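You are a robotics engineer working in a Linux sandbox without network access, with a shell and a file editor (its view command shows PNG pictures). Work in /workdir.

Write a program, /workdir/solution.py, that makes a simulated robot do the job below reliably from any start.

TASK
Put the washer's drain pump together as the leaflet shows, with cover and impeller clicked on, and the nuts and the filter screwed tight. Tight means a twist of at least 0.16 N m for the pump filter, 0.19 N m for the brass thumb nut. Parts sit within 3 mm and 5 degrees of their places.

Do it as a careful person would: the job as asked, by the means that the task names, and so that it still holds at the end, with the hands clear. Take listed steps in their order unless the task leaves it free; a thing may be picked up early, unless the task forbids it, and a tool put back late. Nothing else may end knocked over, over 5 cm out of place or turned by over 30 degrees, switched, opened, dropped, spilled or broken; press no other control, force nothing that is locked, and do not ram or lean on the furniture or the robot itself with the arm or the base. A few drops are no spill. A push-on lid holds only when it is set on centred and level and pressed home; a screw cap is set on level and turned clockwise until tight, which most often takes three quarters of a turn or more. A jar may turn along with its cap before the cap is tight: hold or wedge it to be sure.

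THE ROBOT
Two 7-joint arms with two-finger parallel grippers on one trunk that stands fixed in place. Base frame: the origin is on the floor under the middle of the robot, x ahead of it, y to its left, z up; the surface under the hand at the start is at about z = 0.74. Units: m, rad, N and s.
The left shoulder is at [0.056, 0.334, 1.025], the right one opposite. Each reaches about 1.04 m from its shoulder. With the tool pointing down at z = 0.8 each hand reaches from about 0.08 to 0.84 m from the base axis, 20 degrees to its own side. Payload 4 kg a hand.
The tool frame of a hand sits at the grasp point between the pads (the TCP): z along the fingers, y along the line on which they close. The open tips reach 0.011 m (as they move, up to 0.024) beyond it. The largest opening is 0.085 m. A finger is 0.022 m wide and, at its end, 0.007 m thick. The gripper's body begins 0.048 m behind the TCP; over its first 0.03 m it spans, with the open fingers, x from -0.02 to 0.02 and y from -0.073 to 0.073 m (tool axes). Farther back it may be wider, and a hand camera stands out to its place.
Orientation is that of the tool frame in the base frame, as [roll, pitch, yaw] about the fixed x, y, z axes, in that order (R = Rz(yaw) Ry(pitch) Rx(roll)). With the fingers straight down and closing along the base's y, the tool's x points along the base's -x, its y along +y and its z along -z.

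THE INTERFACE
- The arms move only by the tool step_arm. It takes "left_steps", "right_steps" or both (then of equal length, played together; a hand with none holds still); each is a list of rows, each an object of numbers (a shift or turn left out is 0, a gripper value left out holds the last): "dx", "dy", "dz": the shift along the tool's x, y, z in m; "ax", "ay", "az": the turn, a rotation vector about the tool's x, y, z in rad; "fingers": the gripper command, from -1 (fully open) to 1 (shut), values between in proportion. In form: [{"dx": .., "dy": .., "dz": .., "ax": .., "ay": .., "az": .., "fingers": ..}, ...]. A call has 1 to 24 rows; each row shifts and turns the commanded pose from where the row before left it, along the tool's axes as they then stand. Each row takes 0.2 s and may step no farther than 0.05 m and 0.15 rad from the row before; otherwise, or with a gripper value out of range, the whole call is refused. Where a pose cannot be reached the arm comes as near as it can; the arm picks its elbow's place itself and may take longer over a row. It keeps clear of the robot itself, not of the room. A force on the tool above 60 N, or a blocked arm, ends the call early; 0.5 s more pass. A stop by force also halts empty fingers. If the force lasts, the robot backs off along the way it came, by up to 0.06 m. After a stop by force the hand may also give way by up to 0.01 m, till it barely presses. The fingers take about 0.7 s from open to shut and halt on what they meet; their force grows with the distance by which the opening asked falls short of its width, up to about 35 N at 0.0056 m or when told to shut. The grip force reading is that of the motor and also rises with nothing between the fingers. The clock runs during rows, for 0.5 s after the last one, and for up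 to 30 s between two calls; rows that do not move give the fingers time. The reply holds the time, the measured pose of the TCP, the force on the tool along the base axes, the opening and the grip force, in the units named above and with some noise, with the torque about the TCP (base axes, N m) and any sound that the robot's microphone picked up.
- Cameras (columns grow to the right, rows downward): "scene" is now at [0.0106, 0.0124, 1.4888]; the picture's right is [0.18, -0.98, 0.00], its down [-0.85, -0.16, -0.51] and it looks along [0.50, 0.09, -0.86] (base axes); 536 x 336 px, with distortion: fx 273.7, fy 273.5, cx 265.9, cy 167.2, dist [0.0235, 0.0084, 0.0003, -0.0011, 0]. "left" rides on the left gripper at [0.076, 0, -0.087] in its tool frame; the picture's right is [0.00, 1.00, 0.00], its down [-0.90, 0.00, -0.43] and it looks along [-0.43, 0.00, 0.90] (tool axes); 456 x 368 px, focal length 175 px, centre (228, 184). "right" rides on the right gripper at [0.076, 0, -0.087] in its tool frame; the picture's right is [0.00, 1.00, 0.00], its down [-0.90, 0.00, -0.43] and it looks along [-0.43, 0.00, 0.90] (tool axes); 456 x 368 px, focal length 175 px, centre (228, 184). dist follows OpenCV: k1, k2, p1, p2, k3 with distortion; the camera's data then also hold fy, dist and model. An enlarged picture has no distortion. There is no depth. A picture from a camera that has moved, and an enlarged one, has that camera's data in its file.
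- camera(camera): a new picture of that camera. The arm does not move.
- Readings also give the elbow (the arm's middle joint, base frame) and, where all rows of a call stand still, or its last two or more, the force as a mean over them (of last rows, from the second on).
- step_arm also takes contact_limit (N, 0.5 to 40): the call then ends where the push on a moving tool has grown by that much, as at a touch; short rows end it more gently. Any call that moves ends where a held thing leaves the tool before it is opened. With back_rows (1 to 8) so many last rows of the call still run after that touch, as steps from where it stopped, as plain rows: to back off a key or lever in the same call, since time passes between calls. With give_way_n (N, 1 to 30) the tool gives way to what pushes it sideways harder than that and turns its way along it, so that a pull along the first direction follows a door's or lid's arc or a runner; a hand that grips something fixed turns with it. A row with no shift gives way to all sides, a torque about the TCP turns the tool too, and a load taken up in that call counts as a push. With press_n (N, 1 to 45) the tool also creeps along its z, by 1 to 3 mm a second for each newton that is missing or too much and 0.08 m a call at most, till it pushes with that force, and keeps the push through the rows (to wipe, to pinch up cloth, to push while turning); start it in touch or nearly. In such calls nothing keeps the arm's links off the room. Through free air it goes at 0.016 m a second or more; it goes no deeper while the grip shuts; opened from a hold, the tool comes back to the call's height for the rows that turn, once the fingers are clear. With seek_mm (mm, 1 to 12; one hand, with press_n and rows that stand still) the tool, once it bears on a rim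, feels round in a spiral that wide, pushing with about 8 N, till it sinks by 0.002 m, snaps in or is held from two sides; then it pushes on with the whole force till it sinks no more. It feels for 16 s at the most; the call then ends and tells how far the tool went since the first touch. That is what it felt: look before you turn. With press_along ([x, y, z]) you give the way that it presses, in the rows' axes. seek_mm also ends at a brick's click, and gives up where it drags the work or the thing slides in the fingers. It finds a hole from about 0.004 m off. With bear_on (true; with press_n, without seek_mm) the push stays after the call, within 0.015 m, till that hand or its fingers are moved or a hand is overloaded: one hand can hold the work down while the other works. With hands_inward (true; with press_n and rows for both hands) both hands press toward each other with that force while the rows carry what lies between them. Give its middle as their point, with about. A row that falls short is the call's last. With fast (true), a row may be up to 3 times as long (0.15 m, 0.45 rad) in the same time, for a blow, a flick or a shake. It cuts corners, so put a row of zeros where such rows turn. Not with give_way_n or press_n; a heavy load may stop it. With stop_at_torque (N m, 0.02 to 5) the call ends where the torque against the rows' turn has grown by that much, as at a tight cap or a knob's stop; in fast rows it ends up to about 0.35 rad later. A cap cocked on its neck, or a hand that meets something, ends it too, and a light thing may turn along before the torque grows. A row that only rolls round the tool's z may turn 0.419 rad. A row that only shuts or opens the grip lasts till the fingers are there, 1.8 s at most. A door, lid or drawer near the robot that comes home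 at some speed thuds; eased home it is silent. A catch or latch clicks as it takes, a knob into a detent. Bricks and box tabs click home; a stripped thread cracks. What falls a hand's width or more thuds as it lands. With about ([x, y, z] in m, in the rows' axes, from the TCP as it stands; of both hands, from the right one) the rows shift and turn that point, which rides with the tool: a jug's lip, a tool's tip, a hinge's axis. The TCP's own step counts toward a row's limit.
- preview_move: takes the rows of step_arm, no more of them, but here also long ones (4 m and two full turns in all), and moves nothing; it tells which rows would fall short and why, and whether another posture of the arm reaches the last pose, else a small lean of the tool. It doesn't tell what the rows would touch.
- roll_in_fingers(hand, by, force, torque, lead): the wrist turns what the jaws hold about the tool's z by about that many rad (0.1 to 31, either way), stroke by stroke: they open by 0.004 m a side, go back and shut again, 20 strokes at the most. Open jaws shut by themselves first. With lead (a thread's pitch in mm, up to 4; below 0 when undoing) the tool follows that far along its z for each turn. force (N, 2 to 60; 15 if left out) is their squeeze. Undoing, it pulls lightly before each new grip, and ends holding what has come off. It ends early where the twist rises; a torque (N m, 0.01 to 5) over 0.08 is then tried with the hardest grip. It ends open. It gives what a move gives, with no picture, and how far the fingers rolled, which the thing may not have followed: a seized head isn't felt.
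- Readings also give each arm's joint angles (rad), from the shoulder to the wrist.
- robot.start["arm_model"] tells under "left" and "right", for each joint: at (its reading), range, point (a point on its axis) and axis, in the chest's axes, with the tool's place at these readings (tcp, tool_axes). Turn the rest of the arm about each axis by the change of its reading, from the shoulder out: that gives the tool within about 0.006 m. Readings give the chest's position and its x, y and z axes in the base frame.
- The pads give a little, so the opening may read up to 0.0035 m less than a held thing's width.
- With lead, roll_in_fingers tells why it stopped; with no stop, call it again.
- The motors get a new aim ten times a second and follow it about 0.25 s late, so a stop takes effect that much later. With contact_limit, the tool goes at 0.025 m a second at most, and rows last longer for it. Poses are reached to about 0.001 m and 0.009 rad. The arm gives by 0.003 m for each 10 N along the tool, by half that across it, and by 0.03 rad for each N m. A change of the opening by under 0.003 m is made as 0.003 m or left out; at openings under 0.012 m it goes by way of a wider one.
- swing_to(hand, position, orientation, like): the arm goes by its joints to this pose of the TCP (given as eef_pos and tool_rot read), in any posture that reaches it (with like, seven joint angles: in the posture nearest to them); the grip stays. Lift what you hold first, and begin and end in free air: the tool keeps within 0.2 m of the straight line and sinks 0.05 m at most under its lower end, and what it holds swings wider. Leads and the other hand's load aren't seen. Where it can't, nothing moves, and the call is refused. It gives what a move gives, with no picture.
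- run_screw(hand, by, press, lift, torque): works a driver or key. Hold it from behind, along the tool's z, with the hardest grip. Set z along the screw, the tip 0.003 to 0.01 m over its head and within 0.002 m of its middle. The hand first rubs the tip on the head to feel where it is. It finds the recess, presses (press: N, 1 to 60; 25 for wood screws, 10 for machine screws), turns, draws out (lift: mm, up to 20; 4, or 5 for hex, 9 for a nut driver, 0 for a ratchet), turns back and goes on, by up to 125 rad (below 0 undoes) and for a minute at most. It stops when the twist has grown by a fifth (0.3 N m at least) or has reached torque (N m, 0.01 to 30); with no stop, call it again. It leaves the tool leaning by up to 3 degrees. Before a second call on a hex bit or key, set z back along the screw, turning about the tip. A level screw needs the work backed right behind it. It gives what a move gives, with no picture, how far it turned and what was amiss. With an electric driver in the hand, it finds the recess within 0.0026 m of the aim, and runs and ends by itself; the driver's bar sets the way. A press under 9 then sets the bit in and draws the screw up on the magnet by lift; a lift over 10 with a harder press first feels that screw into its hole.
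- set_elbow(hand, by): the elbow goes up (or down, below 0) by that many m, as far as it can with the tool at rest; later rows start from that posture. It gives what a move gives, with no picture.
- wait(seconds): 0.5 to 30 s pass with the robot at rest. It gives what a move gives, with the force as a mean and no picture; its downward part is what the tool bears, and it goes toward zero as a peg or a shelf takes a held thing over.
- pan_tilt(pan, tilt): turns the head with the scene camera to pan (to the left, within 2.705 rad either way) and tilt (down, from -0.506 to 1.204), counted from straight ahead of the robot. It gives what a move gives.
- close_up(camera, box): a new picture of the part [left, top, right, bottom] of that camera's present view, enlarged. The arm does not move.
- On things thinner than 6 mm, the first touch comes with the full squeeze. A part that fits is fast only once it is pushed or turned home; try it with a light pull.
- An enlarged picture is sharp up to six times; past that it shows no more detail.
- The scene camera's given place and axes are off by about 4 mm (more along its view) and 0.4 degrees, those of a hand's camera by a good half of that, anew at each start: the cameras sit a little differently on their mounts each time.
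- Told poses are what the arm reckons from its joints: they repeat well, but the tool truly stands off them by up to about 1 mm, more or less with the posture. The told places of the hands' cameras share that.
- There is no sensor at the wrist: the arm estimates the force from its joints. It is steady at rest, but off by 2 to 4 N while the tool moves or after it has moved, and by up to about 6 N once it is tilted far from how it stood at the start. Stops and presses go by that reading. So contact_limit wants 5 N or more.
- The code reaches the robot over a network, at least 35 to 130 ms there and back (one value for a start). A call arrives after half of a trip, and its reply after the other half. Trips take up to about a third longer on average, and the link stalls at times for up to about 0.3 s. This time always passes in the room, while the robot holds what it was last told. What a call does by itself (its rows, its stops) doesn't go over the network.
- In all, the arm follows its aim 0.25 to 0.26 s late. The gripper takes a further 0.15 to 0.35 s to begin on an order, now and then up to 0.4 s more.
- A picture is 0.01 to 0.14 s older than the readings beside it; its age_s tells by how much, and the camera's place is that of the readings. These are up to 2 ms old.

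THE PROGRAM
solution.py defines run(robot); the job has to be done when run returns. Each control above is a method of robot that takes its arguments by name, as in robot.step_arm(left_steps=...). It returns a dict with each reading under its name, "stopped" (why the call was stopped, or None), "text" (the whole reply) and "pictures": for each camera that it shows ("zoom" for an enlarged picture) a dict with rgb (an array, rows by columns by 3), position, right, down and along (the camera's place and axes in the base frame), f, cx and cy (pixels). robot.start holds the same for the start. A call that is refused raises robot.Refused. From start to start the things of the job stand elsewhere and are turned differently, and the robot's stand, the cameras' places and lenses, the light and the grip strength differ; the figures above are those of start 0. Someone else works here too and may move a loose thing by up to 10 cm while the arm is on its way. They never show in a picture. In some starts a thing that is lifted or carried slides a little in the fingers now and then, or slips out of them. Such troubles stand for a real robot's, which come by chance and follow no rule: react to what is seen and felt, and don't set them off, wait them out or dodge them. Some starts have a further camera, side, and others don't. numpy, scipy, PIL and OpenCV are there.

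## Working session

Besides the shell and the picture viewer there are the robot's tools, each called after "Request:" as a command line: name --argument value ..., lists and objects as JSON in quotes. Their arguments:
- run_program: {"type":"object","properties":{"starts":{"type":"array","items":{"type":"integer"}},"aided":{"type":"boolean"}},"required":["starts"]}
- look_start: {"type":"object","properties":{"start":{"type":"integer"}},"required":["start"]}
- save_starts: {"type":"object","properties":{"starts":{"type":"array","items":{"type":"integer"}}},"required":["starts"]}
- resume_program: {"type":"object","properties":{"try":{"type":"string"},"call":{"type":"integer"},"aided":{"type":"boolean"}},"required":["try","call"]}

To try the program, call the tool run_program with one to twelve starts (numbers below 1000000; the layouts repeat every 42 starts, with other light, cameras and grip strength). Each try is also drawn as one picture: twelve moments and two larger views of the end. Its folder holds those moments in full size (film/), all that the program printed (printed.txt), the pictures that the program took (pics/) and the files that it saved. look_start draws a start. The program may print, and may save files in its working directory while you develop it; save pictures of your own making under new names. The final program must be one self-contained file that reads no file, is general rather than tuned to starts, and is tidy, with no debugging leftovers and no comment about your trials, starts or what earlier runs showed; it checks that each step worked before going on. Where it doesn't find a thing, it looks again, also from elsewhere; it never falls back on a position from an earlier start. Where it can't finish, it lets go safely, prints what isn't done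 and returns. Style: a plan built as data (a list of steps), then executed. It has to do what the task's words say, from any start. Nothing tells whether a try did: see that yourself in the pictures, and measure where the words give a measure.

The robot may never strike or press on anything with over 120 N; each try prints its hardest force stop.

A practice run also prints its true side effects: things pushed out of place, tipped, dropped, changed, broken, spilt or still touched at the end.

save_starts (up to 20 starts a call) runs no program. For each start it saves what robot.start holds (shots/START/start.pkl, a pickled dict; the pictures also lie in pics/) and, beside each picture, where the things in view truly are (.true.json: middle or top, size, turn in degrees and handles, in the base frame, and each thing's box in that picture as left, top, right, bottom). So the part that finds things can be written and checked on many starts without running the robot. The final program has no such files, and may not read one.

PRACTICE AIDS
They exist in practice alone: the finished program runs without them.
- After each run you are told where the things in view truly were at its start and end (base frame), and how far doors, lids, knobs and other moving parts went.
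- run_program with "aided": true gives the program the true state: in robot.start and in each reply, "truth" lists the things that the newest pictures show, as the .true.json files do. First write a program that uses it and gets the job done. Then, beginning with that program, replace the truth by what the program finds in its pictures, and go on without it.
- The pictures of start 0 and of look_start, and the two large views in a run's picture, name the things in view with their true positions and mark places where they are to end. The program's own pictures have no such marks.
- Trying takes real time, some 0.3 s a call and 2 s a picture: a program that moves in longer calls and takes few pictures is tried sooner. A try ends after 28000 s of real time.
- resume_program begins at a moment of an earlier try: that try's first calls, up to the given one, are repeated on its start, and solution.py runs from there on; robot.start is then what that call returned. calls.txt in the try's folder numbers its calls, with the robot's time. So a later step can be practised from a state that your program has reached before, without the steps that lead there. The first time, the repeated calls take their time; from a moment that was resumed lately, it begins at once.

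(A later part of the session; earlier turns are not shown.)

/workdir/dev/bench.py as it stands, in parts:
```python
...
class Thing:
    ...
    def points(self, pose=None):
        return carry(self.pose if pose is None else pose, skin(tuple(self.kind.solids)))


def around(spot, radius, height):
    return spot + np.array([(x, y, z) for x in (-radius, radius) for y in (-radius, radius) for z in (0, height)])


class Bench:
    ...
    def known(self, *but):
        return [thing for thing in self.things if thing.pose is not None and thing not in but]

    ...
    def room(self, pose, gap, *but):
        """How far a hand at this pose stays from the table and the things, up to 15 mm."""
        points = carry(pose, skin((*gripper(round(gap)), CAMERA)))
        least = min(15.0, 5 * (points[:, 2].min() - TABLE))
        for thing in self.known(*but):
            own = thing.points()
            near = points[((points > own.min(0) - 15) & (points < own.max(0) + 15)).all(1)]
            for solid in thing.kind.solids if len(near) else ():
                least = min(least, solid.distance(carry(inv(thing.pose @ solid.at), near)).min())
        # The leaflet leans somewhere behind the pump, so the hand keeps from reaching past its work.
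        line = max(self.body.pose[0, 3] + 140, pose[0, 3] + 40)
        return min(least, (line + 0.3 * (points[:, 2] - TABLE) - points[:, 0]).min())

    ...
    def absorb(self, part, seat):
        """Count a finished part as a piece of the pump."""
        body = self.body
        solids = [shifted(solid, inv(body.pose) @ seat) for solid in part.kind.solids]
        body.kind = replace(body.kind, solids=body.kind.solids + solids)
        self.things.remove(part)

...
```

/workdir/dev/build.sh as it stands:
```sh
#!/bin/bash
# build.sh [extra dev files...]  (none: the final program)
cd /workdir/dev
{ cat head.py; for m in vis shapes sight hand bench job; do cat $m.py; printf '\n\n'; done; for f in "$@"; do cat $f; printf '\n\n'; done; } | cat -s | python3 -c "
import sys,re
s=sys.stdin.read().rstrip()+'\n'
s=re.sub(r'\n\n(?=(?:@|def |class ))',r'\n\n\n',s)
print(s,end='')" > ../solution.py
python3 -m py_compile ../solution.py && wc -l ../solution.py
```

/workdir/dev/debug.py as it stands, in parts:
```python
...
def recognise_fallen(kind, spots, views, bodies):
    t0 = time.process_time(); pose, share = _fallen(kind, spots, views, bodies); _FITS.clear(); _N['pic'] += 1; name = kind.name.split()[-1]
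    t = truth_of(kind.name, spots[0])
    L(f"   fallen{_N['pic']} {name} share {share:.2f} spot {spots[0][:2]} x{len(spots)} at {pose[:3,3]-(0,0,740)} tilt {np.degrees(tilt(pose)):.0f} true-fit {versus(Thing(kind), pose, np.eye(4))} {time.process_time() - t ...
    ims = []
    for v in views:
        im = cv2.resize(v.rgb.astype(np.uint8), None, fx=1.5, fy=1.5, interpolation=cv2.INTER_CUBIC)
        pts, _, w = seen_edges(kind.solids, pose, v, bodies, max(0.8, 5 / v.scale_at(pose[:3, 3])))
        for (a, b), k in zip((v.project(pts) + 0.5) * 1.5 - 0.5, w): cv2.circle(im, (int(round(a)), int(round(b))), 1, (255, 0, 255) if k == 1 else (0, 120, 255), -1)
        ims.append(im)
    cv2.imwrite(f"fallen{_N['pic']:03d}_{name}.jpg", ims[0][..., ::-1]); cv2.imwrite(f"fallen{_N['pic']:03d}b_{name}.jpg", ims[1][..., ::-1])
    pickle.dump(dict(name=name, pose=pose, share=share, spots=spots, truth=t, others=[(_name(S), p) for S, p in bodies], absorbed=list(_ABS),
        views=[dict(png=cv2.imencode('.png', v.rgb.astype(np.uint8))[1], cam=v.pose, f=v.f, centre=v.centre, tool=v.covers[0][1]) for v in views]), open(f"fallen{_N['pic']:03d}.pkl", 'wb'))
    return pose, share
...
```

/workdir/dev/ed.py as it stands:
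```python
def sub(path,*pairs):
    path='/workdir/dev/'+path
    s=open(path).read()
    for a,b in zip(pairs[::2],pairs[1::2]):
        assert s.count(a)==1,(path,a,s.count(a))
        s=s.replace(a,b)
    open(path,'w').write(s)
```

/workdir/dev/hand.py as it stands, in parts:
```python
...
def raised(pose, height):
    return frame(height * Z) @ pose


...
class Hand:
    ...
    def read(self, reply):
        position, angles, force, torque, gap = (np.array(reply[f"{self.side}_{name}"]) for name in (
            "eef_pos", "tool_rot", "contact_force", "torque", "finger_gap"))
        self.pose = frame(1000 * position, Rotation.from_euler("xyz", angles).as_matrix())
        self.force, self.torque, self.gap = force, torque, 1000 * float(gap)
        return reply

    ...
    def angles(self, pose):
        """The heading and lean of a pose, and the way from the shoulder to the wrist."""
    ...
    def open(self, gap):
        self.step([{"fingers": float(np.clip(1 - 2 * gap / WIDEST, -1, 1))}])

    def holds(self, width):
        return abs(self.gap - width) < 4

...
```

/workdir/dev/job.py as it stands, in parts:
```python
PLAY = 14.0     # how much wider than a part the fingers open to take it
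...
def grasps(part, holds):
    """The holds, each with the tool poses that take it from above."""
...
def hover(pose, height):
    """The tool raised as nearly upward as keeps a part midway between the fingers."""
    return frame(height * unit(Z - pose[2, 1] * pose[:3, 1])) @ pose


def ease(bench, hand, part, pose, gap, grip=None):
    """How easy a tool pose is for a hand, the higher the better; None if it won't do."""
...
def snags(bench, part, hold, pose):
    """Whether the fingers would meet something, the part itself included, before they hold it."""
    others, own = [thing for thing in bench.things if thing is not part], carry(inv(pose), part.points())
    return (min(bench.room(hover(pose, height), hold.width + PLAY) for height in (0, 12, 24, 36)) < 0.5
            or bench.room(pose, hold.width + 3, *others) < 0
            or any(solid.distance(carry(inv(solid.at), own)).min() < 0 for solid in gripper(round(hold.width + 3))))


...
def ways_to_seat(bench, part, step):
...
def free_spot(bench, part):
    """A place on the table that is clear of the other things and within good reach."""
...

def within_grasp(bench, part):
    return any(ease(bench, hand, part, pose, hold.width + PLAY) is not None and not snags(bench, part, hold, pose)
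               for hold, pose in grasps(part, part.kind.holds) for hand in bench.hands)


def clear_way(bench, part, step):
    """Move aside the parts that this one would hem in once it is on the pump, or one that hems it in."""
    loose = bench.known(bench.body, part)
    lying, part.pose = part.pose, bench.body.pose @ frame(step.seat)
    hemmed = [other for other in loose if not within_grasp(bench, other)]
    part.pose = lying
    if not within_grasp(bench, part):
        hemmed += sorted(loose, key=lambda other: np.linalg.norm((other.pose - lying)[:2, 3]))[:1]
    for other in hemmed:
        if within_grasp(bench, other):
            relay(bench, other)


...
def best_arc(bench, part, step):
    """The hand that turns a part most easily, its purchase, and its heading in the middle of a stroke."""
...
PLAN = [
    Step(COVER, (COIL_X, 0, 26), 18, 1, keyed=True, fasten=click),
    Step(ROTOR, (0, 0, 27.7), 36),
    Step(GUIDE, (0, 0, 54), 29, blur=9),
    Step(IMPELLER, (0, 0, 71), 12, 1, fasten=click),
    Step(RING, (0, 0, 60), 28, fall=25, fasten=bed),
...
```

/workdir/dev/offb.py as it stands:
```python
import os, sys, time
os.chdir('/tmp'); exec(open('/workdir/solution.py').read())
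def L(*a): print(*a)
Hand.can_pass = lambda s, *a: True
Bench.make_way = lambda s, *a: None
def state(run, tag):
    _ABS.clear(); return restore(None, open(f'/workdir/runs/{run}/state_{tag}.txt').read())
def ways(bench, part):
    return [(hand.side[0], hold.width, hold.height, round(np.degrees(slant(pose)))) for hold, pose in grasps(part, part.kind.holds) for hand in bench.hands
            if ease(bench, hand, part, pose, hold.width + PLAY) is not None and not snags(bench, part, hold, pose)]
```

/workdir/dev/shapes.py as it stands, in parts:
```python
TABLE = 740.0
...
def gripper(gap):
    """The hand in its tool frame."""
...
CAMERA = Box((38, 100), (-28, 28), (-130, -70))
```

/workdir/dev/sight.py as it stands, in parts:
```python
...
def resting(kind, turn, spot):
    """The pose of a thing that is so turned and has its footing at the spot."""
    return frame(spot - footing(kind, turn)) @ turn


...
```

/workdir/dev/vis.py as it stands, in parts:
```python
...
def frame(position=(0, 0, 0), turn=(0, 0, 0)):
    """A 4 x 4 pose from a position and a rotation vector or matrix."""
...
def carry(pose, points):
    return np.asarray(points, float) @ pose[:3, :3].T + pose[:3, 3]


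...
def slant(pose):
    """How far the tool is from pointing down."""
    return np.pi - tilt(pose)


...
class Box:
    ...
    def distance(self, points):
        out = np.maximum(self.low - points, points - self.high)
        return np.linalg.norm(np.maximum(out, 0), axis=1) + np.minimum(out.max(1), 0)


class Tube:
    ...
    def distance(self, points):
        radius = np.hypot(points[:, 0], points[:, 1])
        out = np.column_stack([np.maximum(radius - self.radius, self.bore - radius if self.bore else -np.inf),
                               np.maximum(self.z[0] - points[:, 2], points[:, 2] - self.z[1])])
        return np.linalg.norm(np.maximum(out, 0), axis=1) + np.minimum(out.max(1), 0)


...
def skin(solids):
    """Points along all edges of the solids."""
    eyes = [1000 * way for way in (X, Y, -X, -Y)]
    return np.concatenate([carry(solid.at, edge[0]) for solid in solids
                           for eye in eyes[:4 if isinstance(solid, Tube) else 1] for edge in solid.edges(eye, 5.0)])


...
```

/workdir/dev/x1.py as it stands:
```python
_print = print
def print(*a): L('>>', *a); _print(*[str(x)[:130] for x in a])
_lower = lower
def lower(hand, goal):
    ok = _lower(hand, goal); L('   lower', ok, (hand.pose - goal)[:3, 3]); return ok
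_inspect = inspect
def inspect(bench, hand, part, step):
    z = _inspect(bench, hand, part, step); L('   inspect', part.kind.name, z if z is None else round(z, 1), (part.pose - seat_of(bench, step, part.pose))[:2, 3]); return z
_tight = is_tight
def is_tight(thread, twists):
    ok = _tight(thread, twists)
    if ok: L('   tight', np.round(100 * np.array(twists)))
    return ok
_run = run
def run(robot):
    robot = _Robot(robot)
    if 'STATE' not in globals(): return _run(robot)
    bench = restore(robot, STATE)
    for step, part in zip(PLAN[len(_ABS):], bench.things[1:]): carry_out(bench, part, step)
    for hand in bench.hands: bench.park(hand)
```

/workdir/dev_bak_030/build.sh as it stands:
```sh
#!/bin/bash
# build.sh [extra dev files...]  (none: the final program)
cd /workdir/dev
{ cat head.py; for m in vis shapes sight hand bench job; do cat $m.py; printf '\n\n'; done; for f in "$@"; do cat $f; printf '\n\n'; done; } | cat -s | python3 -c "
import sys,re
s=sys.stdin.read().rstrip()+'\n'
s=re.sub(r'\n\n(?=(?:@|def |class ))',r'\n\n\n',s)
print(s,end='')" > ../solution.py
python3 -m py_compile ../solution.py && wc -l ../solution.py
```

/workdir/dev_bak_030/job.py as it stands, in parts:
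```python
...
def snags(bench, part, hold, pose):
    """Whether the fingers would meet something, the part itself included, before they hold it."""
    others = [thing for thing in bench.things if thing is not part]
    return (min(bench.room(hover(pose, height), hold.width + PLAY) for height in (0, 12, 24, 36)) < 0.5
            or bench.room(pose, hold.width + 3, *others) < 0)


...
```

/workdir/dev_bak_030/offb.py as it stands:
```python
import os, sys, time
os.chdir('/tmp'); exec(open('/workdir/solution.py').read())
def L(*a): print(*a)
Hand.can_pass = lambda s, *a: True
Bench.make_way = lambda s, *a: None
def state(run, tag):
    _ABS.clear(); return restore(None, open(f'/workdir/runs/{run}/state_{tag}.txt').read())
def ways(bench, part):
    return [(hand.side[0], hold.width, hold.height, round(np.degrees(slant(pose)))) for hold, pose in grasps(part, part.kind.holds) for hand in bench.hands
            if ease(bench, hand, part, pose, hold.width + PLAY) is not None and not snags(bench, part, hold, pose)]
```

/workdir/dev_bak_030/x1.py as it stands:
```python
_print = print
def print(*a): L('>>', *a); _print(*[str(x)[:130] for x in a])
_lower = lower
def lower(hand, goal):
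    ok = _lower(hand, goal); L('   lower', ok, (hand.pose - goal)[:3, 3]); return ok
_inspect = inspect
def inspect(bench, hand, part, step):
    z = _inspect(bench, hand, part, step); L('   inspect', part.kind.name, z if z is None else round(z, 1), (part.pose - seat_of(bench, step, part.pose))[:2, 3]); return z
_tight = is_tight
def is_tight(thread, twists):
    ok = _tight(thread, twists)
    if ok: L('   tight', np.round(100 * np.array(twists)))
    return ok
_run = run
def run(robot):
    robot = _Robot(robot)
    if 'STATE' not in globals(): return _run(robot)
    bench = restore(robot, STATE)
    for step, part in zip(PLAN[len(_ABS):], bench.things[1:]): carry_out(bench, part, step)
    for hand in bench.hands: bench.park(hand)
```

```bash
cd /workdir/runs; sed -n 208,260p 032_start3/log.txt | grep -v "^#.* n[0-9]*  p" | cut -c1-200; cd ../dev; ./build.sh debug.py; cat > /tmp/t17.py <<'E'
exec(open('/workdir/dev/offb.py').read())
def L(*a): pass
b = state('032_start3', 'done5')
part = min(b.things[1:3], key=lambda t: abs(t.pose[0, 3] - 674))
print(part.pose[:3, 3])
for hold, pose in grasps(part, part.kind.holds[:1]):
    h, lean, _ = b.hands[1].angles(pose)
    if abs(np.degrees(h) + 75) < 8 and abs(np.degrees(slant(pose)) - 24) < 2:
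        for up in (0, 12, 18, 24, 36):
            p = hover(pose, up); own = carry(inv(p), b.body.points())
            rev = [solid.distance(carry(inv(solid.at), own)).min() for solid in (*gripper(39), CAMERA)]
            print(p[:3, 3], up, round(b.room(p, 38.6, part), 1), np.round(min(rev), 1), np.argmin(rev))
E
timeout 550 python3 /tmp/t17.py 2>&1 | tail -20
```

```text
   fit48 nut share 0.87 at [673.6  -9.6   0.3] rot [-0.  0.  0.] moved [-0.4  0.4  0.3] recognise [87] 0.0s
   fit49 nut share 0.88 at [434.2  26.3   0.3] rot [ 0. -0. -0.] moved [-0.4 -0.9  0.3] recognise [87, 29] 0.1s
   fit50 filter share 0.89 at [ 424.3 -255.7   18.7] rot [-22.7  76.6  27.5] moved [ 0.3 -2.6 -0.7] recognise [88, 87, 86, 78] 1.2s
   fallen51 nut share 0.79 spot [673.6  -9.6] x1 at [673.1  -7.8   0.7] tilt 3 true-fit [ 0.8 -1.8 -0.7] tilt 0 vs 3 6s
   choose brass thumb nut tilt 0 of 0 None 0s
   choose brass thumb nut tilt 0 of 8 right 24.6@9 slant 36 -> 36 goal tilt 0 0s
   fit52 nut share 0.86 at [672.8  -9.1  -0.1] rot [-0.  0.  0.] moved [ 0.6 -0.6  0.2] take [85] 0.0s
#224 t347 step_ r n5 {'contact_limit': 8} p[677.4 -21.3  27.7] h-75 f[1.4 0.  3.6] tz0.010 g38.1/0 j[-0.3 -0.4  1.2 -1.3] 
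#231 t359 step_ r n5 {'contact_limit': 6} p[462.1 -62.9  26. ] h-15 f[-0.9 -1.3  1.4] tz0.030 g24.3/31 j[-0.4 -0.1  1.4 -0.7] stopped in row 5 (right hand): TOUCH
   choose brass thumb nut tilt 0 of 482 left 24.6@9 slant 0 -> 0 goal tilt 0 0s
   fit53 nut share 0.85 at [449.3 -59.6  -0.1] rot [-0.3 -0.  60.2] moved [ 0.4 -0.6  0.4] take [84] 0.0s
#244 t381 step_ l n6 {'contact_limit': 8} p[449.5 -59.7  26.6] h-45 f[ 1.5 -1.3  1.2] tz0.010 g38.4/0 j[-0.3  0.3  0.8 -0.2] 
   fit54 body share 0.79 at [599.   20.    0.7] rot [-0.   0.1  0.2] moved [-0.8 -0.5 -0.4] sight_pump [79, 45, 78, 50, 78] 1.0s
1665 ../solution.py
[674.1  -9.5 740.3]
[676.2 -17.3 767.6] 0 1.1 2.4 1
[676.2 -17.3 779.6] 12 3.1 4.0 0
[676.2 -17.3 785.6] 18 6.2 7.1 0
[676.2 -17.3 791.6] 24 11.3 11.0 11
[676.2 -17.3 803.6] 36 15.0 18.3 11
[671.9  -1.6 767.6] 0 -4.4 -26.3 11
[671.9  -1.6 779.6] 12 -2.9 -18.4 11
[671.9  -1.6 785.6] 18 -2.5 -13.0 11
[671.9  -1.6 791.6] 24 -2.4 -13.6 10
[672.   -1.6 803.6] 36 -2.4 -8.5 10
```

```bash
cd /workdir/dev; python3 - <<'E'
exec(open('/workdir/dev/ed.py').read())
sub('bench.py', '''        points = carry(pose, skin((*gripper(round(gap)), CAMERA)))
        least = min(15.0, 5 * (points[:, 2].min() - TABLE))
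        for thing in self.known(*but):
            own = thing.points()
            near = points[((points > own.min(0) - 15) & (points < own.max(0) + 15)).all(1)]
            for solid in thing.kind.solids if len(near) else ():
                least = min(least, solid.distance(carry(inv(thing.pose @ solid.at), near)).min())
''', '''        hand = (*gripper(round(gap)), CAMERA)
        points = carry(pose, skin(hand))
        least = min(15.0, 5 * (points[:, 2].min() - TABLE))
        for thing in self.known(*but):
            least = min(least, clearance(points, thing.kind.solids, thing.pose), clearance(thing.points(), hand, pose))
''', '''def around(spot, radius, height):''', '''def clearance(points, solids, pose):
    """How far the points stay from the solids at a pose, up to 15 mm."""
    own = carry(pose, skin(tuple(solids)))
    near = points[((points > own.min(0) - 15) & (points < own.max(0) + 15)).all(1)]
    return min(solid.distance(carry(inv(pose @ solid.at), near)).min() for solid in solids) if len(near) else 15.0


def around(spot, radius, height):''')
sub('job.py', '''    others, own = [thing for thing in bench.things if thing is not part], carry(inv(pose), part.points())
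    return (min(bench.room(hover(pose, height), hold.width + PLAY) for height in (0, 12, 24, 36)) < 0.5
            or bench.room(pose, hold.width + 3, *others) < 0
            or any(solid.distance(carry(inv(solid.at), own)).min() < 0 for solid in gripper(round(hold.width + 3))))
''', '''    others = [thing for thing in bench.things if thing is not part]
    return (bench.room(pose, hold.width + 3, *others) < 0
            or any(bench.room(hover(pose, height), hold.width + PLAY) < 0.5 for height in (0, 12, 24, 36)))
''', '''def within_grasp(bench, part):
    return any(ease(bench, hand, part, pose, hold.width + PLAY) is not None and not snags(bench, part, hold, pose)
               for hold, pose in grasps(part, part.kind.holds) for hand in bench.hands)
''', '''def access(bench, part):
    """How well a hand gets at a part: 2 with ease, 1 only just, 0 not at all."""
    best = 0
    for (hold, pose), hand in product(grasps(part, part.kind.holds), bench.hands):
        merit = ease(bench, hand, part, pose, hold.width + PLAY)
        grade = 0 if merit is None else 1 if merit < -1 else 2
        if grade > best and not snags(bench, part, hold, pose):
            best = grade
        if best == 2:
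            break
    return best
''', '''    hemmed = [other for other in loose if not within_grasp(bench, other)]
    part.pose = lying
    if not within_grasp(bench, part):
        hemmed += sorted(loose, key=lambda other: np.linalg.norm((other.pose - lying)[:2, 3]))[:1]
    for other in hemmed:
        if within_grasp(bench, other):
            relay(bench, other)
''', '''    later = {other: access(bench, other) for other in loose}
    part.pose = lying
    if loose and not access(bench, part):
        later[min(loose, key=lambda other: np.linalg.norm((other.pose - lying)[:2, 3]))] = 0
    for other in loose:
        if later[other] < 2 and later[other] < access(bench, other):
            relay(bench, other)
''')
E
./build.sh debug.py; cat > /tmp/t18.py <<'E'
exec(open('/workdir/dev/offb.py').read())
def L(*a): pass
def dump(*a): pass
import glob
moved = []
def relay(bench, part): moved.append(part.kind.name.split()[-1]); part.pose = resting(part.kind, part.pose, free_spot(bench, part))
for run in sorted(glob.glob('/workdir/runs/032_start*'))+['/workdir/runs/029_start%d' % s for s in (6, 9, 13, 14, 15, 16)]+['/workdir/runs/030_start%d' % s for s in (0, 1, 2, 4)]:
    b = state(run[14:], 'done0'); t0 = time.process_time(); out = ''
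    for h in b.hands: h.shoulder = np.array([60, np.sign(h.shoulder[1]) * 330, 1025.])
    for step, part in zip(PLAN[1:], b.things[1:]):
        if part.pose is None: out += ' ?'; b.absorb(part, b.body.pose @ frame(step.seat)); continue
        moved.clear(); clear_way(b, part, step); w = ways_to_seat(b, part, step)
        out += ' ' + (f"{w[0][1].side[0]}{np.degrees(slant(w[0][4])):.0f}" if w else f'relay{access(b, part)}') + (str(moved) if moved else '')
        part.pose = raised(b.body.pose @ frame(step.seat), step.proud)
        if step.thread:
            try: h, pu, m = best_arc(b, part, step); out += f'/{step.thread.purchases.index(pu)}'
            except Trouble: out += '/NONE'
        b.absorb(part, b.body.pose @ frame(step.seat))
    print(run[14:], out, f'{time.process_time() - t0:.0f}s', flush=True)
E
OMP_NUM_THREADS=1 timeout 570 python3 /tmp/t18.py 2>&1 | tail -22
```

```text
1677 ../solution.py
032_start10  l0 l0 l0 l0 r0['filter'] l0/0 r0/0 l31/0 18s
032_start11  r0 l0 l0 l0 r0 l0/0 r0/0 r43/0 10s
032_start12  l0 l0 l0 l0 l12 l0/0 l0/0 l31/0 12s
032_start17  l6 l6 l0 l0 r6 l6/0 r0/0 r67/1 13s
032_start18  l0 l0 l0 l0 r6 l0/0 l0/0 r31/0 12s
032_start19  r0 l0 l6 r0 r0 l0/0 r0/0 relay2/0 13s
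032_start3  l0 r0 l0 l0 r0 relay2/0 r0/0 r43/0 15s
032_start5  l0 l0 l0 l0 r6 l0/0 l0/0 r31/0 12s
032_start7  l6 r0 l6 l0 r0 r0/0 r0/0 relay2/0 12s
032_start8  l0 l0 l0 l0 relay2 l0/0 l0/0 r31/0 13s
029_start6  r0 r0 r0 l0 r0 l0/0 r0/0 r31/0 12s
029_start9  r0 l0 l0 l0 r0 l0/0 r0/0 l55/0 13s
029_start13  l0 l0 l0 l0 l0 r6/0 l0/0 r43/0 11s
029_start14  l0 relay2 l0 l0 l12 relay2/0 l0/0 l31/0 12s
029_start15  l0 l0 l0 l0 r0 l0/0 r0/0 r31/0 15s
029_start16  l0 l0 l0 l0 l0 l0/0 l0/0 l31/0 12s
030_start0  l0 l0 l0 l0 r0 l0/0 r0/0 l31/0 14s
030_start1  l0 l0 l0 l0 r0 l0/0 r6/0 l31/0 10s
030_start2  l0 relay2 relay2 l0 r0 l0/0 r0/0 l42/0 11s
030_start4  l0 r0 l0 l0 r0 l0/0 l0/0 r31/0 8s
```

```bash
cd /workdir/dev; sed -i 's/1 if merit < -1 else 2/1 if merit < -0.3 else 2/' job.py; ./build.sh debug.py; OMP_NUM_THREADS=1 timeout 570 python3 /tmp/t18.py 2>&1 | tail -22 | grep "\["; timeout 200 python3 /tmp/t12.py 2>&1 | tail -7 | cut -c1-200
```

```text
1677 ../solution.py
032_start10  l0 l0 l0 l0 r0['filter'] l0/0 r0/0 l31/0 18s
032_start3  l0 r0 l0 l0 r0['nut'] l0/0 r0/0 r43/0 20s
(700, 19) cove l0 vl0 | roto l6 vl0 | guid l6 vl0 | impe l0 vl5 | ring l0 vl0 | hous l6 vl5 | nut l0 vl0 tl0@-90 | nut r0 vr0 tr0@90 | filt l31 vl5 tl1@-30
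(700, -30) cove r0 vl0 | roto r6 vr0 | guid r0 vr0 | impe r0 vr0 | ring r0 vr0 | hous r6 vr5 | nut l6 vl5 tl1@-60 | nut r0 vr0 tr0@90 | filt l31 vr5 tr1@30
(700, 70) cove l0 vl0 | roto l0 vl0 | guid l0 vl0 | impe l0 vl0 | ring l0 vl0 | hous l0 vl0 | nut l0 vl0 tl0@-90 | nut r6 vl5 tr1@60 | filt l31 vl5 tl0@-10
(750, 170) cove l0 vl0 | roto l6 vl0 | guid l0 vl0 | impe l0 vl0 | ring l0 vl0 | hous l6 vl5 | nut l0 vl0 tl0@-90 | nut l6 vl5 tl2@35 | filt l31 vl5 tl1@-10
(750, 20) cove l0 vl0 | roto l12 vl11 | guid NONE vl11 | impe l12 vl11 | ring l12 vl11 | hous l12 vl11 | nut l6 vl11 tl2@-50 | nut r12 vr11 tr2@50 | filt l31 vl17 tl2@-20
(650, 20) cove l0 vl0 | roto l0 vl0 | guid l0 vl0 | impe l0 vl0 | ring l0 vl0 | hous l0 vl0 | nut l0 vl0 tl0@-90 | nut r0 vl0 tr0@90 | filt l31 vl0 tl0@-30
(600, -30) cove NONE vl0 | roto r0 vl0 | guid r0 vl0 | impe NONE vl0 | ring l0 vl0 | hous l0 vl0 | nut l6 vl0 tr0@90 | nut l6 vr0 tr0@90 | filt l31 vl0 tr0@30
```

```bash
cd /workdir/dev; ./build.sh debug.py x1.py; cp -r /workdir/dev /workdir/dev_bak_033
```

```text
1698 ../solution.py
```

Request:
run_program --starts '[20,21,22,23,24,25,26,27,28,29,30,31]'

```text
start 20: the program ran to its end; ended at 1448 s after 928 calls; force stops 0; side effects: none; picture: runs/033_start20/film.png
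truly, at the start (base frame, m): magnet rotor middle [0.692, 0.074, 0.767], turned 136.0 degrees; shaft guide middle [0.505, 0.254, 0.748], turned -144.0 degrees; seal ring middle [0.689, 0.152, 0.744], turned -49.0 degrees; pump housing middle [0.69, -0.09, 0.776], turned -91.0 degrees; coil cover middle [0.561, -0.028, 0.751], turned -16.0 degrees; impeller middle [0.425, 0.23, 0.748], turned -127.0 degrees; pump filter middle [0.534, -0.229, 0.766], turned 83.0 degrees; brass thumb nut middle [0.689, 0.255, 0.747], turned 4.0 degrees; brass thumb nut middle [0.678, -0.236, 0.747], turned 178.0 degrees
truly, at the end (base frame, m): magnet rotor middle [0.6, 0.12, 0.795], turned 85.0 degrees; shaft guide middle [0.6, 0.12, 0.802], turned -154.0 degrees; seal ring middle [0.6, 0.12, 0.804], turned 179.0 degrees; pump housing middle [0.6, 0.12, 0.845], turned -90.0 degrees; coil cover middle [0.544, 0.12, 0.777], turned 90.0 degrees; impeller middle [0.6, 0.12, 0.819], turned -162.0 degrees; pump filter middle [0.6, 0.12, 0.87], turned -135.0 degrees; brass thumb nut middle [0.6, 0.187, 0.822], turned 19.0 degrees; brass thumb nut middle [0.6, 0.053, 0.822], turned 136.0 degrees
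Once more, as the left hand was stopped: stopped in row 7 (left hand): the held thing left the tool; the commanded pose is now the
Once more, as the right hand was stopped: stopped in row 7 (right hand): the held thing left the tool; the commanded pose is now t
Once more, as the right hand was stopped: stopped in row 10 (right hand): the held thing left the tool; the commanded pose is now 
Once more, as the right hand was stopped: stopped in row 4 (right hand): the held thing left the tool; the commanded pose is now t
The pump is put together.

start 21: the program ran to its end; ended at 1133 s after 694 calls; force stops 0; side effects: none; picture: runs/033_start21/film.png
truly, at the start (base frame, m): magnet rotor middle [0.674, 0.388, 0.767], turned -63.0 degrees; shaft guide middle [0.704, 0.076, 0.748], turned -66.0 degrees; seal ring middle [0.45, 0.393, 0.744], turned 76.0 degrees; pump housing middle [0.596, -0.154, 0.776], turned 49.0 degrees; coil cover middle [0.715, 0.189, 0.751], turned 121.0 degrees; impeller middle [0.544, 0.347, 0.748], turned 74.0 degrees; pump filter middle [0.679, -0.008, 0.766], turned -5.0 degrees; brass thumb nut middle [0.552, 0.252, 0.747], turned 73.0 degrees; brass thumb nut middle [0.421, 0.073, 0.747], turned -116.0 degrees
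truly, at the end (base frame, m): magnet rotor middle [0.6, 0.12, 0.795], turned -122.0 degrees; seal ring middle [0.601, 0.12, 0.804], turned 49.0 degrees; pump housing middle [0.599, 0.12, 0.845], turned -90.0 degrees; coil cover middle [0.544, 0.12, 0.777], turned -90.0 degrees; impeller middle [0.6, 0.12, 0.819], turned 30.0 degrees; pump filter middle [0.599, 0.12, 0.87], turned -90.0 degrees; brass thumb nut middle [0.6, 0.187, 0.822], turned 18.0 degrees; brass thumb nut middle [0.6, 0.053, 0.822], turned -154.0 degrees
The pump is put together.

start 22: the program ran to its end; ended at 1028 s after 649 calls; force stops 0; side effects: none; picture: runs/033_start22/film.png
truly, at the start (base frame, m): magnet rotor middle [0.697, 0.106, 0.767], turned -164.0 degrees; shaft guide middle [0.449, 0.231, 0.748], turned -12.0 degrees; seal ring middle [0.693, -0.064, 0.744], turned 88.0 degrees; pump housing middle [0.54, -0.217, 0.776], turned -60.0 degrees; coil cover middle [0.66, 0.225, 0.751], turned -132.0 degrees; impeller middle [0.6, 0.351, 0.748], turned 86.0 degrees; pump filter middle [0.435, 0.06, 0.766], turned -130.0 degrees; brass thumb nut middle [0.51, -0.08, 0.747], turned -98.0 degrees; brass thumb nut middle [0.51, 0.172, 0.747], turned 109.0 degrees
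truly, at the end (base frame, m): magnet rotor middle [0.6, 0.07, 0.795], turned 136.0 degrees; shaft guide middle [0.6, 0.07, 0.802], turned -24.0 degrees; seal ring middle [0.6, 0.07, 0.804], turned 114.0 degrees; pump housing middle [0.601, 0.07, 0.845], turned -90.0 degrees; coil cover middle [0.544, 0.07, 0.777], turned -90.0 degrees; impeller middle [0.6, 0.07, 0.819], turned 45.0 degrees; pump filter middle [0.601, 0.07, 0.87], turned 179.0 degrees; brass thumb nut middle [0.6, 0.137, 0.822], turned -69.0 degrees; brass thumb nut middle [0.6, 0.003, 0.822], turned 40.0 degrees
The pump is put together.

start 23: the program ran to its end; ended at 907 s after 582 calls; force stops 0; side effects: none; picture: runs/033_start23/film.png
truly, at the start (base frame, m): magnet rotor middle [0.467, 0.243, 0.767], turned -70.0 degrees; shaft guide middle [0.567, 0.348, 0.748], turned 118.0 degrees; seal ring middle [0.769, 0.121, 0.744], turned 38.0 degrees; pump housing middle [0.721, -0.114, 0.776], turned -95.0 degrees; coil cover middle [0.482, 0.134, 0.751], turned 85.0 degrees; impeller middle [0.585, 0.222, 0.748], turned 60.0 degrees; pump filter middle [0.551, -0.256, 0.766], turned 6.0 degrees; brass thumb nut middle [0.62, -0.068, 0.747], turned 40.0 degrees; brass thumb nut middle [0.525, -0.049, 0.747], turned 72.0 degrees
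truly, at the end (base frame, m): 
Once more, as the right hand was stopped: stopped in row 4 (right hand): the held thing left the tool; the commanded pose is now t
Once more, as the right hand was stopped: stopped in row 7 (right hand): the held thing left the tool; the commanded pose is now t
Once more, as the right hand was stopped: stopped in row 4 (right hand): the held thing left the tool; the commanded pose is now t
Once more, as no hand reaches the pump housing.
Once more, as the right hand was stopped: stopped in row 11 (right hand): the held thing left the tool; the commanded pose is now 
Once more, as no hand reaches the pump housing.
Stopped, as the pump housing could not be fitted. Not done: pump housing, brass thumb nut, brass thumb nut, pump filter.

start 24: the program ran to its end; ended at 1007 s after 622 calls; force stops 0; side effects: none; picture: runs/033_start24/film.png
truly, at the start (base frame, m): magnet rotor middle [0.361, 0.222, 0.767], turned -170.0 degrees; shaft guide middle [0.68, 0.261, 0.748], turned -50.0 degrees; seal ring middle [0.405, 0.121, 0.744], turned -9.0 degrees; pump housing middle [0.634, -0.17, 0.776], turned -25.0 degrees; coil cover middle [0.647, 0.153, 0.751], turned 83.0 degrees; impeller middle [0.438, -0.038, 0.748], turned -142.0 degrees; pump filter middle [0.63, -0.288, 0.766], turned 43.0 degrees; brass thumb nut middle [0.529, 0.153, 0.747], turned 132.0 degrees; brass thumb nut middle [0.694, -0.031, 0.747], turned 141.0 degrees
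truly, at the end (base frame, m): magnet rotor middle [0.6, 0.02, 0.795], turned 145.0 degrees; shaft guide middle [0.6, 0.02, 0.802], turned 10.0 degrees; seal ring middle [0.6, 0.02, 0.804], turned -69.0 degrees; pump housing middle [0.6, 0.021, 0.845], turned -90.0 degrees; coil cover middle [0.544, 0.02, 0.777], turned 90.0 degrees; impeller middle [0.6, 0.02, 0.819], turned -135.0 degrees; pump filter middle [0.6, 0.021, 0.87], turned -150.0 degrees; brass thumb nut middle [0.6, -0.047, 0.822], turned 78.0 degrees; brass thumb nut middle [0.6, 0.087, 0.822], turned 144.0 degrees
The pump is put together.

start 25: the program ran to its end; ended at 1058 s after 684 calls; force stops 0; side effects: none; picture: runs/033_start25/film.png
truly, at the start (base frame, m): magnet rotor middle [0.435, 0.204, 0.767], turned 166.0 degrees; shaft guide middle [0.622, 0.343, 0.748], turned 153.0 degrees; seal ring middle [0.486, 0.118, 0.744], turned 54.0 degrees; pump housing middle [0.652, -0.184, 0.776], turned 124.0 degrees; coil cover middle [0.6, 0.222, 0.751], turned 145.0 degrees; impeller middle [0.682, 0.185, 0.748], turned -78.0 degrees; pump filter middle [0.457, -0.113, 0.766], turned -96.0 degrees; brass thumb nut middle [0.712, 0.093, 0.747], turned -4.0 degrees; brass thumb nut middle [0.398, 0.077, 0.747], turned 0.0 degrees
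truly, at the end (base frame, m): magnet rotor middle [0.6, 0.07, 0.795], turned -179.0 degrees; shaft guide middle [0.6, 0.07, 0.802], turned 130.0 degrees; seal ring middle [0.6, 0.07, 0.804], turned 38.0 degrees; pump housing middle [0.6, 0.07, 0.845], turned -90.0 degrees; coil cover middle [0.544, 0.07, 0.777], turned 90.0 degrees; impeller middle [0.6, 0.07, 0.819], turned -165.0 degrees; pump filter middle [0.6, 0.07, 0.87], turned -149.0 degrees; brass thumb nut middle [0.6, 0.137, 0.822], turned 57.0 degrees; brass thumb nut middle [0.6, 0.003, 0.822], turned -71.0 degrees
The pump is put together.

start 26: the program ran to its end; ended at 908 s after 584 calls; force stops 0; side effects: none; picture: runs/033_start26/film.png
truly, at the start (base frame, m): magnet rotor middle [0.535, 0.444, 0.767], turned 40.0 degrees; shaft guide middle [0.673, 0.257, 0.748], turned -112.0 degrees; seal ring middle [0.645, 0.429, 0.744], turned 25.0 degrees; pump housing middle [0.718, -0.029, 0.776], turned 72.0 degrees; coil cover middle [0.578, 0.312, 0.751], turned -64.0 degrees; impeller middle [0.763, 0.3, 0.748], turned 70.0 degrees; pump filter middle [0.486, -0.199, 0.766], turned 26.0 degrees; brass thumb nut middle [0.607, 0.002, 0.747], turned -40.0 degrees; brass thumb nut middle [0.436, 0.016, 0.747], turned 98.0 degrees
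truly, at the end (base frame, m): magnet rotor middle [0.535, 0.444, 0.767], turned 40.0 degrees; shaft guide middle [0.673, 0.257, 0.748], turned -112.0 degrees; seal ring middle [0.645, 0.429, 0.744], turned 25.0 degrees; pump housing middle [0.718, -0.029, 0.776], turned 72.0 degrees; coil cover middle [0.594, 0.12, 0.777], turned -90.0 degrees; impeller middle [0.763, 0.3, 0.748], turned 70.0 degrees; pump filter middle [0.486, -0.199, 0.766], turned 26.0 degrees; brass thumb nut middle [0.607, 0.002, 0.747], turned -40.0 degrees; brass thumb nut middle [0.436, 0.016, 0.747], turned 98.0 degrees
Once more, as the left hand was stopped: stopped in row 3 (left hand): the arm was blocked (hand on something outside); the comman
Once more, as the left hand was stopped: stopped in row 3 (left hand): the arm was blocked (hand on something outside); the comman
Once more, as the left hand was stopped: stopped in row 3 (left hand): the arm was blocked (hand on something outside); the comman
Once more, as the left hand was stopped: stopped in row 3 (left hand): the arm was blocked (hand on something outside); the comman
Once more, as the right hand did not get where it was to go.
Once more, as the left hand was stopped: stopped in row 3 (left hand): the arm was blocked (hand on something outside); the comman
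Stopped, as the magnet rotor could not be fitted. Not done: magnet rotor, shaft guide, impeller, seal ring, pump housing, brass th

start 27: the program ran to its end; ended at 1319 s after 869 calls; force stops 0; side effects: none; picture: runs/033_start27/film.png
truly, at the start (base frame, m): magnet rotor middle [0.69, 0.207, 0.767], turned 141.0 degrees; shaft guide middle [0.728, 0.282, 0.748], turned 103.0 degrees; seal ring middle [0.465, 0.055, 0.744], turned 155.0 degrees; pump housing middle [0.731, -0.123, 0.776], turned -101.0 degrees; coil cover middle [0.755, 0.157, 0.751], turned -126.0 degrees; impeller middle [0.538, 0.188, 0.748], turned 66.0 degrees; pump filter middle [0.734, -0.297, 0.766], turned -16.0 degrees; brass thumb nut middle [0.603, 0.206, 0.747], turned -96.0 degrees; brass thumb nut middle [0.49, -0.061, 0.747], turned -173.0 degrees
truly, at the end (base frame, m): magnet rotor middle [0.65, 0.07, 0.795], turned 139.0 degrees; shaft guide middle [0.65, 0.07, 0.802], turned 89.0 degrees; seal ring middle [0.65, 0.07, 0.804], turned 119.0 degrees; pump housing middle [0.65, 0.07, 0.845], turned -91.0 degrees; coil cover middle [0.594, 0.07, 0.777], turned -90.0 degrees; impeller middle [0.65, 0.07, 0.819], turned -15.0 degrees; pump filter middle [0.65, 0.07, 0.87], turned 134.0 degrees; brass thumb nut middle [0.65, 0.003, 0.822], turned -15.0 degrees; brass thumb nut middle [0.65, 0.137, 0.822], turned -159.0 degrees
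Once more, as the left hand was stopped: stopped in row 14 (left hand): the held thing left the tool; the commanded pose is now th
Once more, as the pump housing is not where it was.
The pump is put together.

start 28: the program ran to its end; ended at 1219 s after 713 calls; force stops 0; side effects: none; picture: runs/033_start28/film.png
truly, at the start (base frame, m): magnet rotor middle [0.538, 0.309, 0.767], turned -135.0 degrees; shaft guide middle [0.559, 0.072, 0.748], turned -69.0 degrees; seal ring middle [0.689, 0.386, 0.744], turned 8.0 degrees; pump housing middle [0.795, 0.041, 0.776], turned 104.0 degrees; coil cover middle [0.65, 0.479, 0.751], turned 94.0 degrees; impeller middle [0.554, 0.2, 0.748], turned 3.0 degrees; pump filter middle [0.45, 0.059, 0.766], turned -137.0 degrees; brass thumb nut middle [0.68, -0.093, 0.747], turned -145.0 degrees; brass thumb nut middle [0.693, -0.024, 0.747], turned -177.0 degrees
truly, at the end (base frame, m): magnet rotor middle [0.7, 0.17, 0.795], turned 150.0 degrees; shaft guide middle [0.7, 0.17, 0.802], turned -114.0 degrees; seal ring middle [0.7, 0.169, 0.804], turned -24.0 degrees; pump housing middle [0.7, 0.169, 0.845], turned -90.0 degrees; coil cover middle [0.644, 0.17, 0.777], turned 90.0 degrees; impeller middle [0.7, 0.17, 0.819], turned -31.0 degrees; pump filter middle [0.7, 0.169, 0.87], turned -177.0 degrees; brass thumb nut middle [0.7, 0.103, 0.822], turned -83.0 degrees; brass thumb nut middle [0.7, 0.237, 0.822], turned 166.0 degrees
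The pump is put together.

start 29: the program ran to its end; ended at 1283 s after 771 calls; force stops 0; side effects: none; picture: runs/033_start29/film.png
truly, at the start (base frame, m): magnet rotor middle [0.559, 0.073, 0.767], turned -7.0 degrees; shaft guide middle [0.513, -0.039, 0.748], turned -9.0 degrees; seal ring middle [0.676, 0.327, 0.744], turned 19.0 degrees; pump housing middle [0.696, -0.19, 0.776], turned -20.0 degrees; coil cover middle [0.645, 0.162, 0.751], turned -11.0 degrees; impeller middle [0.685, 0.096, 0.748], turned -9.0 degrees; pump filter middle [0.566, -0.289, 0.766], turned 38.0 degrees; brass thumb nut middle [0.553, -0.15, 0.747], turned -133.0 degrees; brass thumb nut middle [0.838, -0.054, 0.747], turned 162.0 degrees
truly, at the end (base frame, m): magnet rotor middle [0.7, -0.03, 0.795], turned -21.0 degrees; shaft guide middle [0.7, -0.03, 0.802], turned -144.0 degrees; seal ring middle [0.7, -0.03, 0.804], turned -74.0 degrees; pump housing middle [0.699, -0.029, 0.845], turned -90.0 degrees; coil cover middle [0.644, -0.03, 0.777], turned 90.0 degrees; impeller middle [0.7, -0.03, 0.819], turned 13.0 degrees; pump filter middle [0.699, -0.029, 0.87], turned 165.0 degrees; brass thumb nut middle [0.7, 0.037, 0.822], turned -132.0 degrees; brass thumb nut middle [0.7, -0.097, 0.822], turned -89.0 degrees
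The pump is put together.

start 30: the program ran to its end; ended at 1328 s after 868 calls; force stops 0; side effects: none; picture: runs/033_start30/film.png
truly, at the start (base frame, m): magnet rotor middle [0.475, 0.184, 0.767], turned 67.0 degrees; shaft guide middle [0.576, -0.139, 0.748], turned -168.0 degrees; seal ring middle [0.592, 0.174, 0.744], turned 64.0 degrees; pump housing middle [0.429, -0.13, 0.776], turned -12.0 degrees; coil cover middle [0.551, 0.284, 0.751], turned -138.0 degrees; impeller middle [0.734, 0.289, 0.748], turned -16.0 degrees; pump filter middle [0.618, -0.27, 0.766], turned -3.0 degrees; brass thumb nut middle [0.735, 0.091, 0.747], turned -175.0 degrees; brass thumb nut middle [0.679, -0.129, 0.747], turned 45.0 degrees
truly, at the end (base frame, m): magnet rotor middle [0.65, 0.02, 0.795], turned 96.0 degrees; shaft guide middle [0.65, 0.02, 0.802], turned -153.0 degrees; seal ring middle [0.65, 0.02, 0.804], turned -7.0 degrees; pump housing middle [0.651, 0.02, 0.845], turned -90.0 degrees; coil cover middle [0.594, 0.02, 0.777], turned -90.0 degrees; impeller middle [0.65, 0.02, 0.819], turned -59.0 degrees; pump filter middle [0.651, 0.02, 0.87], turned -75.0 degrees; brass thumb nut middle [0.65, 0.087, 0.822], turned -159.0 degrees; brass thumb nut middle [0.65, -0.047, 0.822], turned -42.0 degrees
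The pump is put together.

start 31: the program ran to its end; ended at 1566 s after 915 calls; force stops 0; side effects: none; picture: runs/033_start31/film.png
truly, at the start (base frame, m): magnet rotor middle [0.655, 0.194, 0.767], turned -66.0 degrees; shaft guide middle [0.532, 0.159, 0.748], turned 136.0 degrees; seal ring middle [0.615, 0.313, 0.744], turned -171.0 degrees; pump housing middle [0.726, -0.137, 0.776], turned 84.0 degrees; coil cover middle [0.464, 0.03, 0.751], turned -48.0 degrees; impeller middle [0.732, -0.009, 0.748], turned -61.0 degrees; pump filter middle [0.54, -0.181, 0.766], turned 124.0 degrees; brass thumb nut middle [0.726, 0.136, 0.747], turned -109.0 degrees; brass thumb nut middle [0.545, -0.059, 0.747], turned -45.0 degrees
truly, at the end (base frame, m): magnet rotor middle [0.65, 0.07, 0.795], turned 8.0 degrees; shaft guide middle [0.65, 0.07, 0.802], turned 167.0 degrees; seal ring middle [0.651, 0.07, 0.804], turned 114.0 degrees; pump housing middle [0.65, 0.071, 0.845], turned -90.0 degrees; coil cover middle [0.594, 0.07, 0.777], turned -90.0 degrees; impeller middle [0.65, 0.07, 0.819], turned -105.0 degrees; pump filter middle [0.65, 0.071, 0.87], turned -137.0 degrees; brass thumb nut middle [0.65, 0.137, 0.822], turned -106.0 degrees; brass thumb nut middle [0.65, 0.003, 0.822], turned -24.0 degrees
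Once more, as the left hand was stopped: stopped in row 6 (left hand): the held thing left the tool; the commanded pose is now the
Once more, as the right hand was stopped: stopped in row 5 (right hand): the held thing left the tool; the commanded pose is now t
The pump is put together.
```

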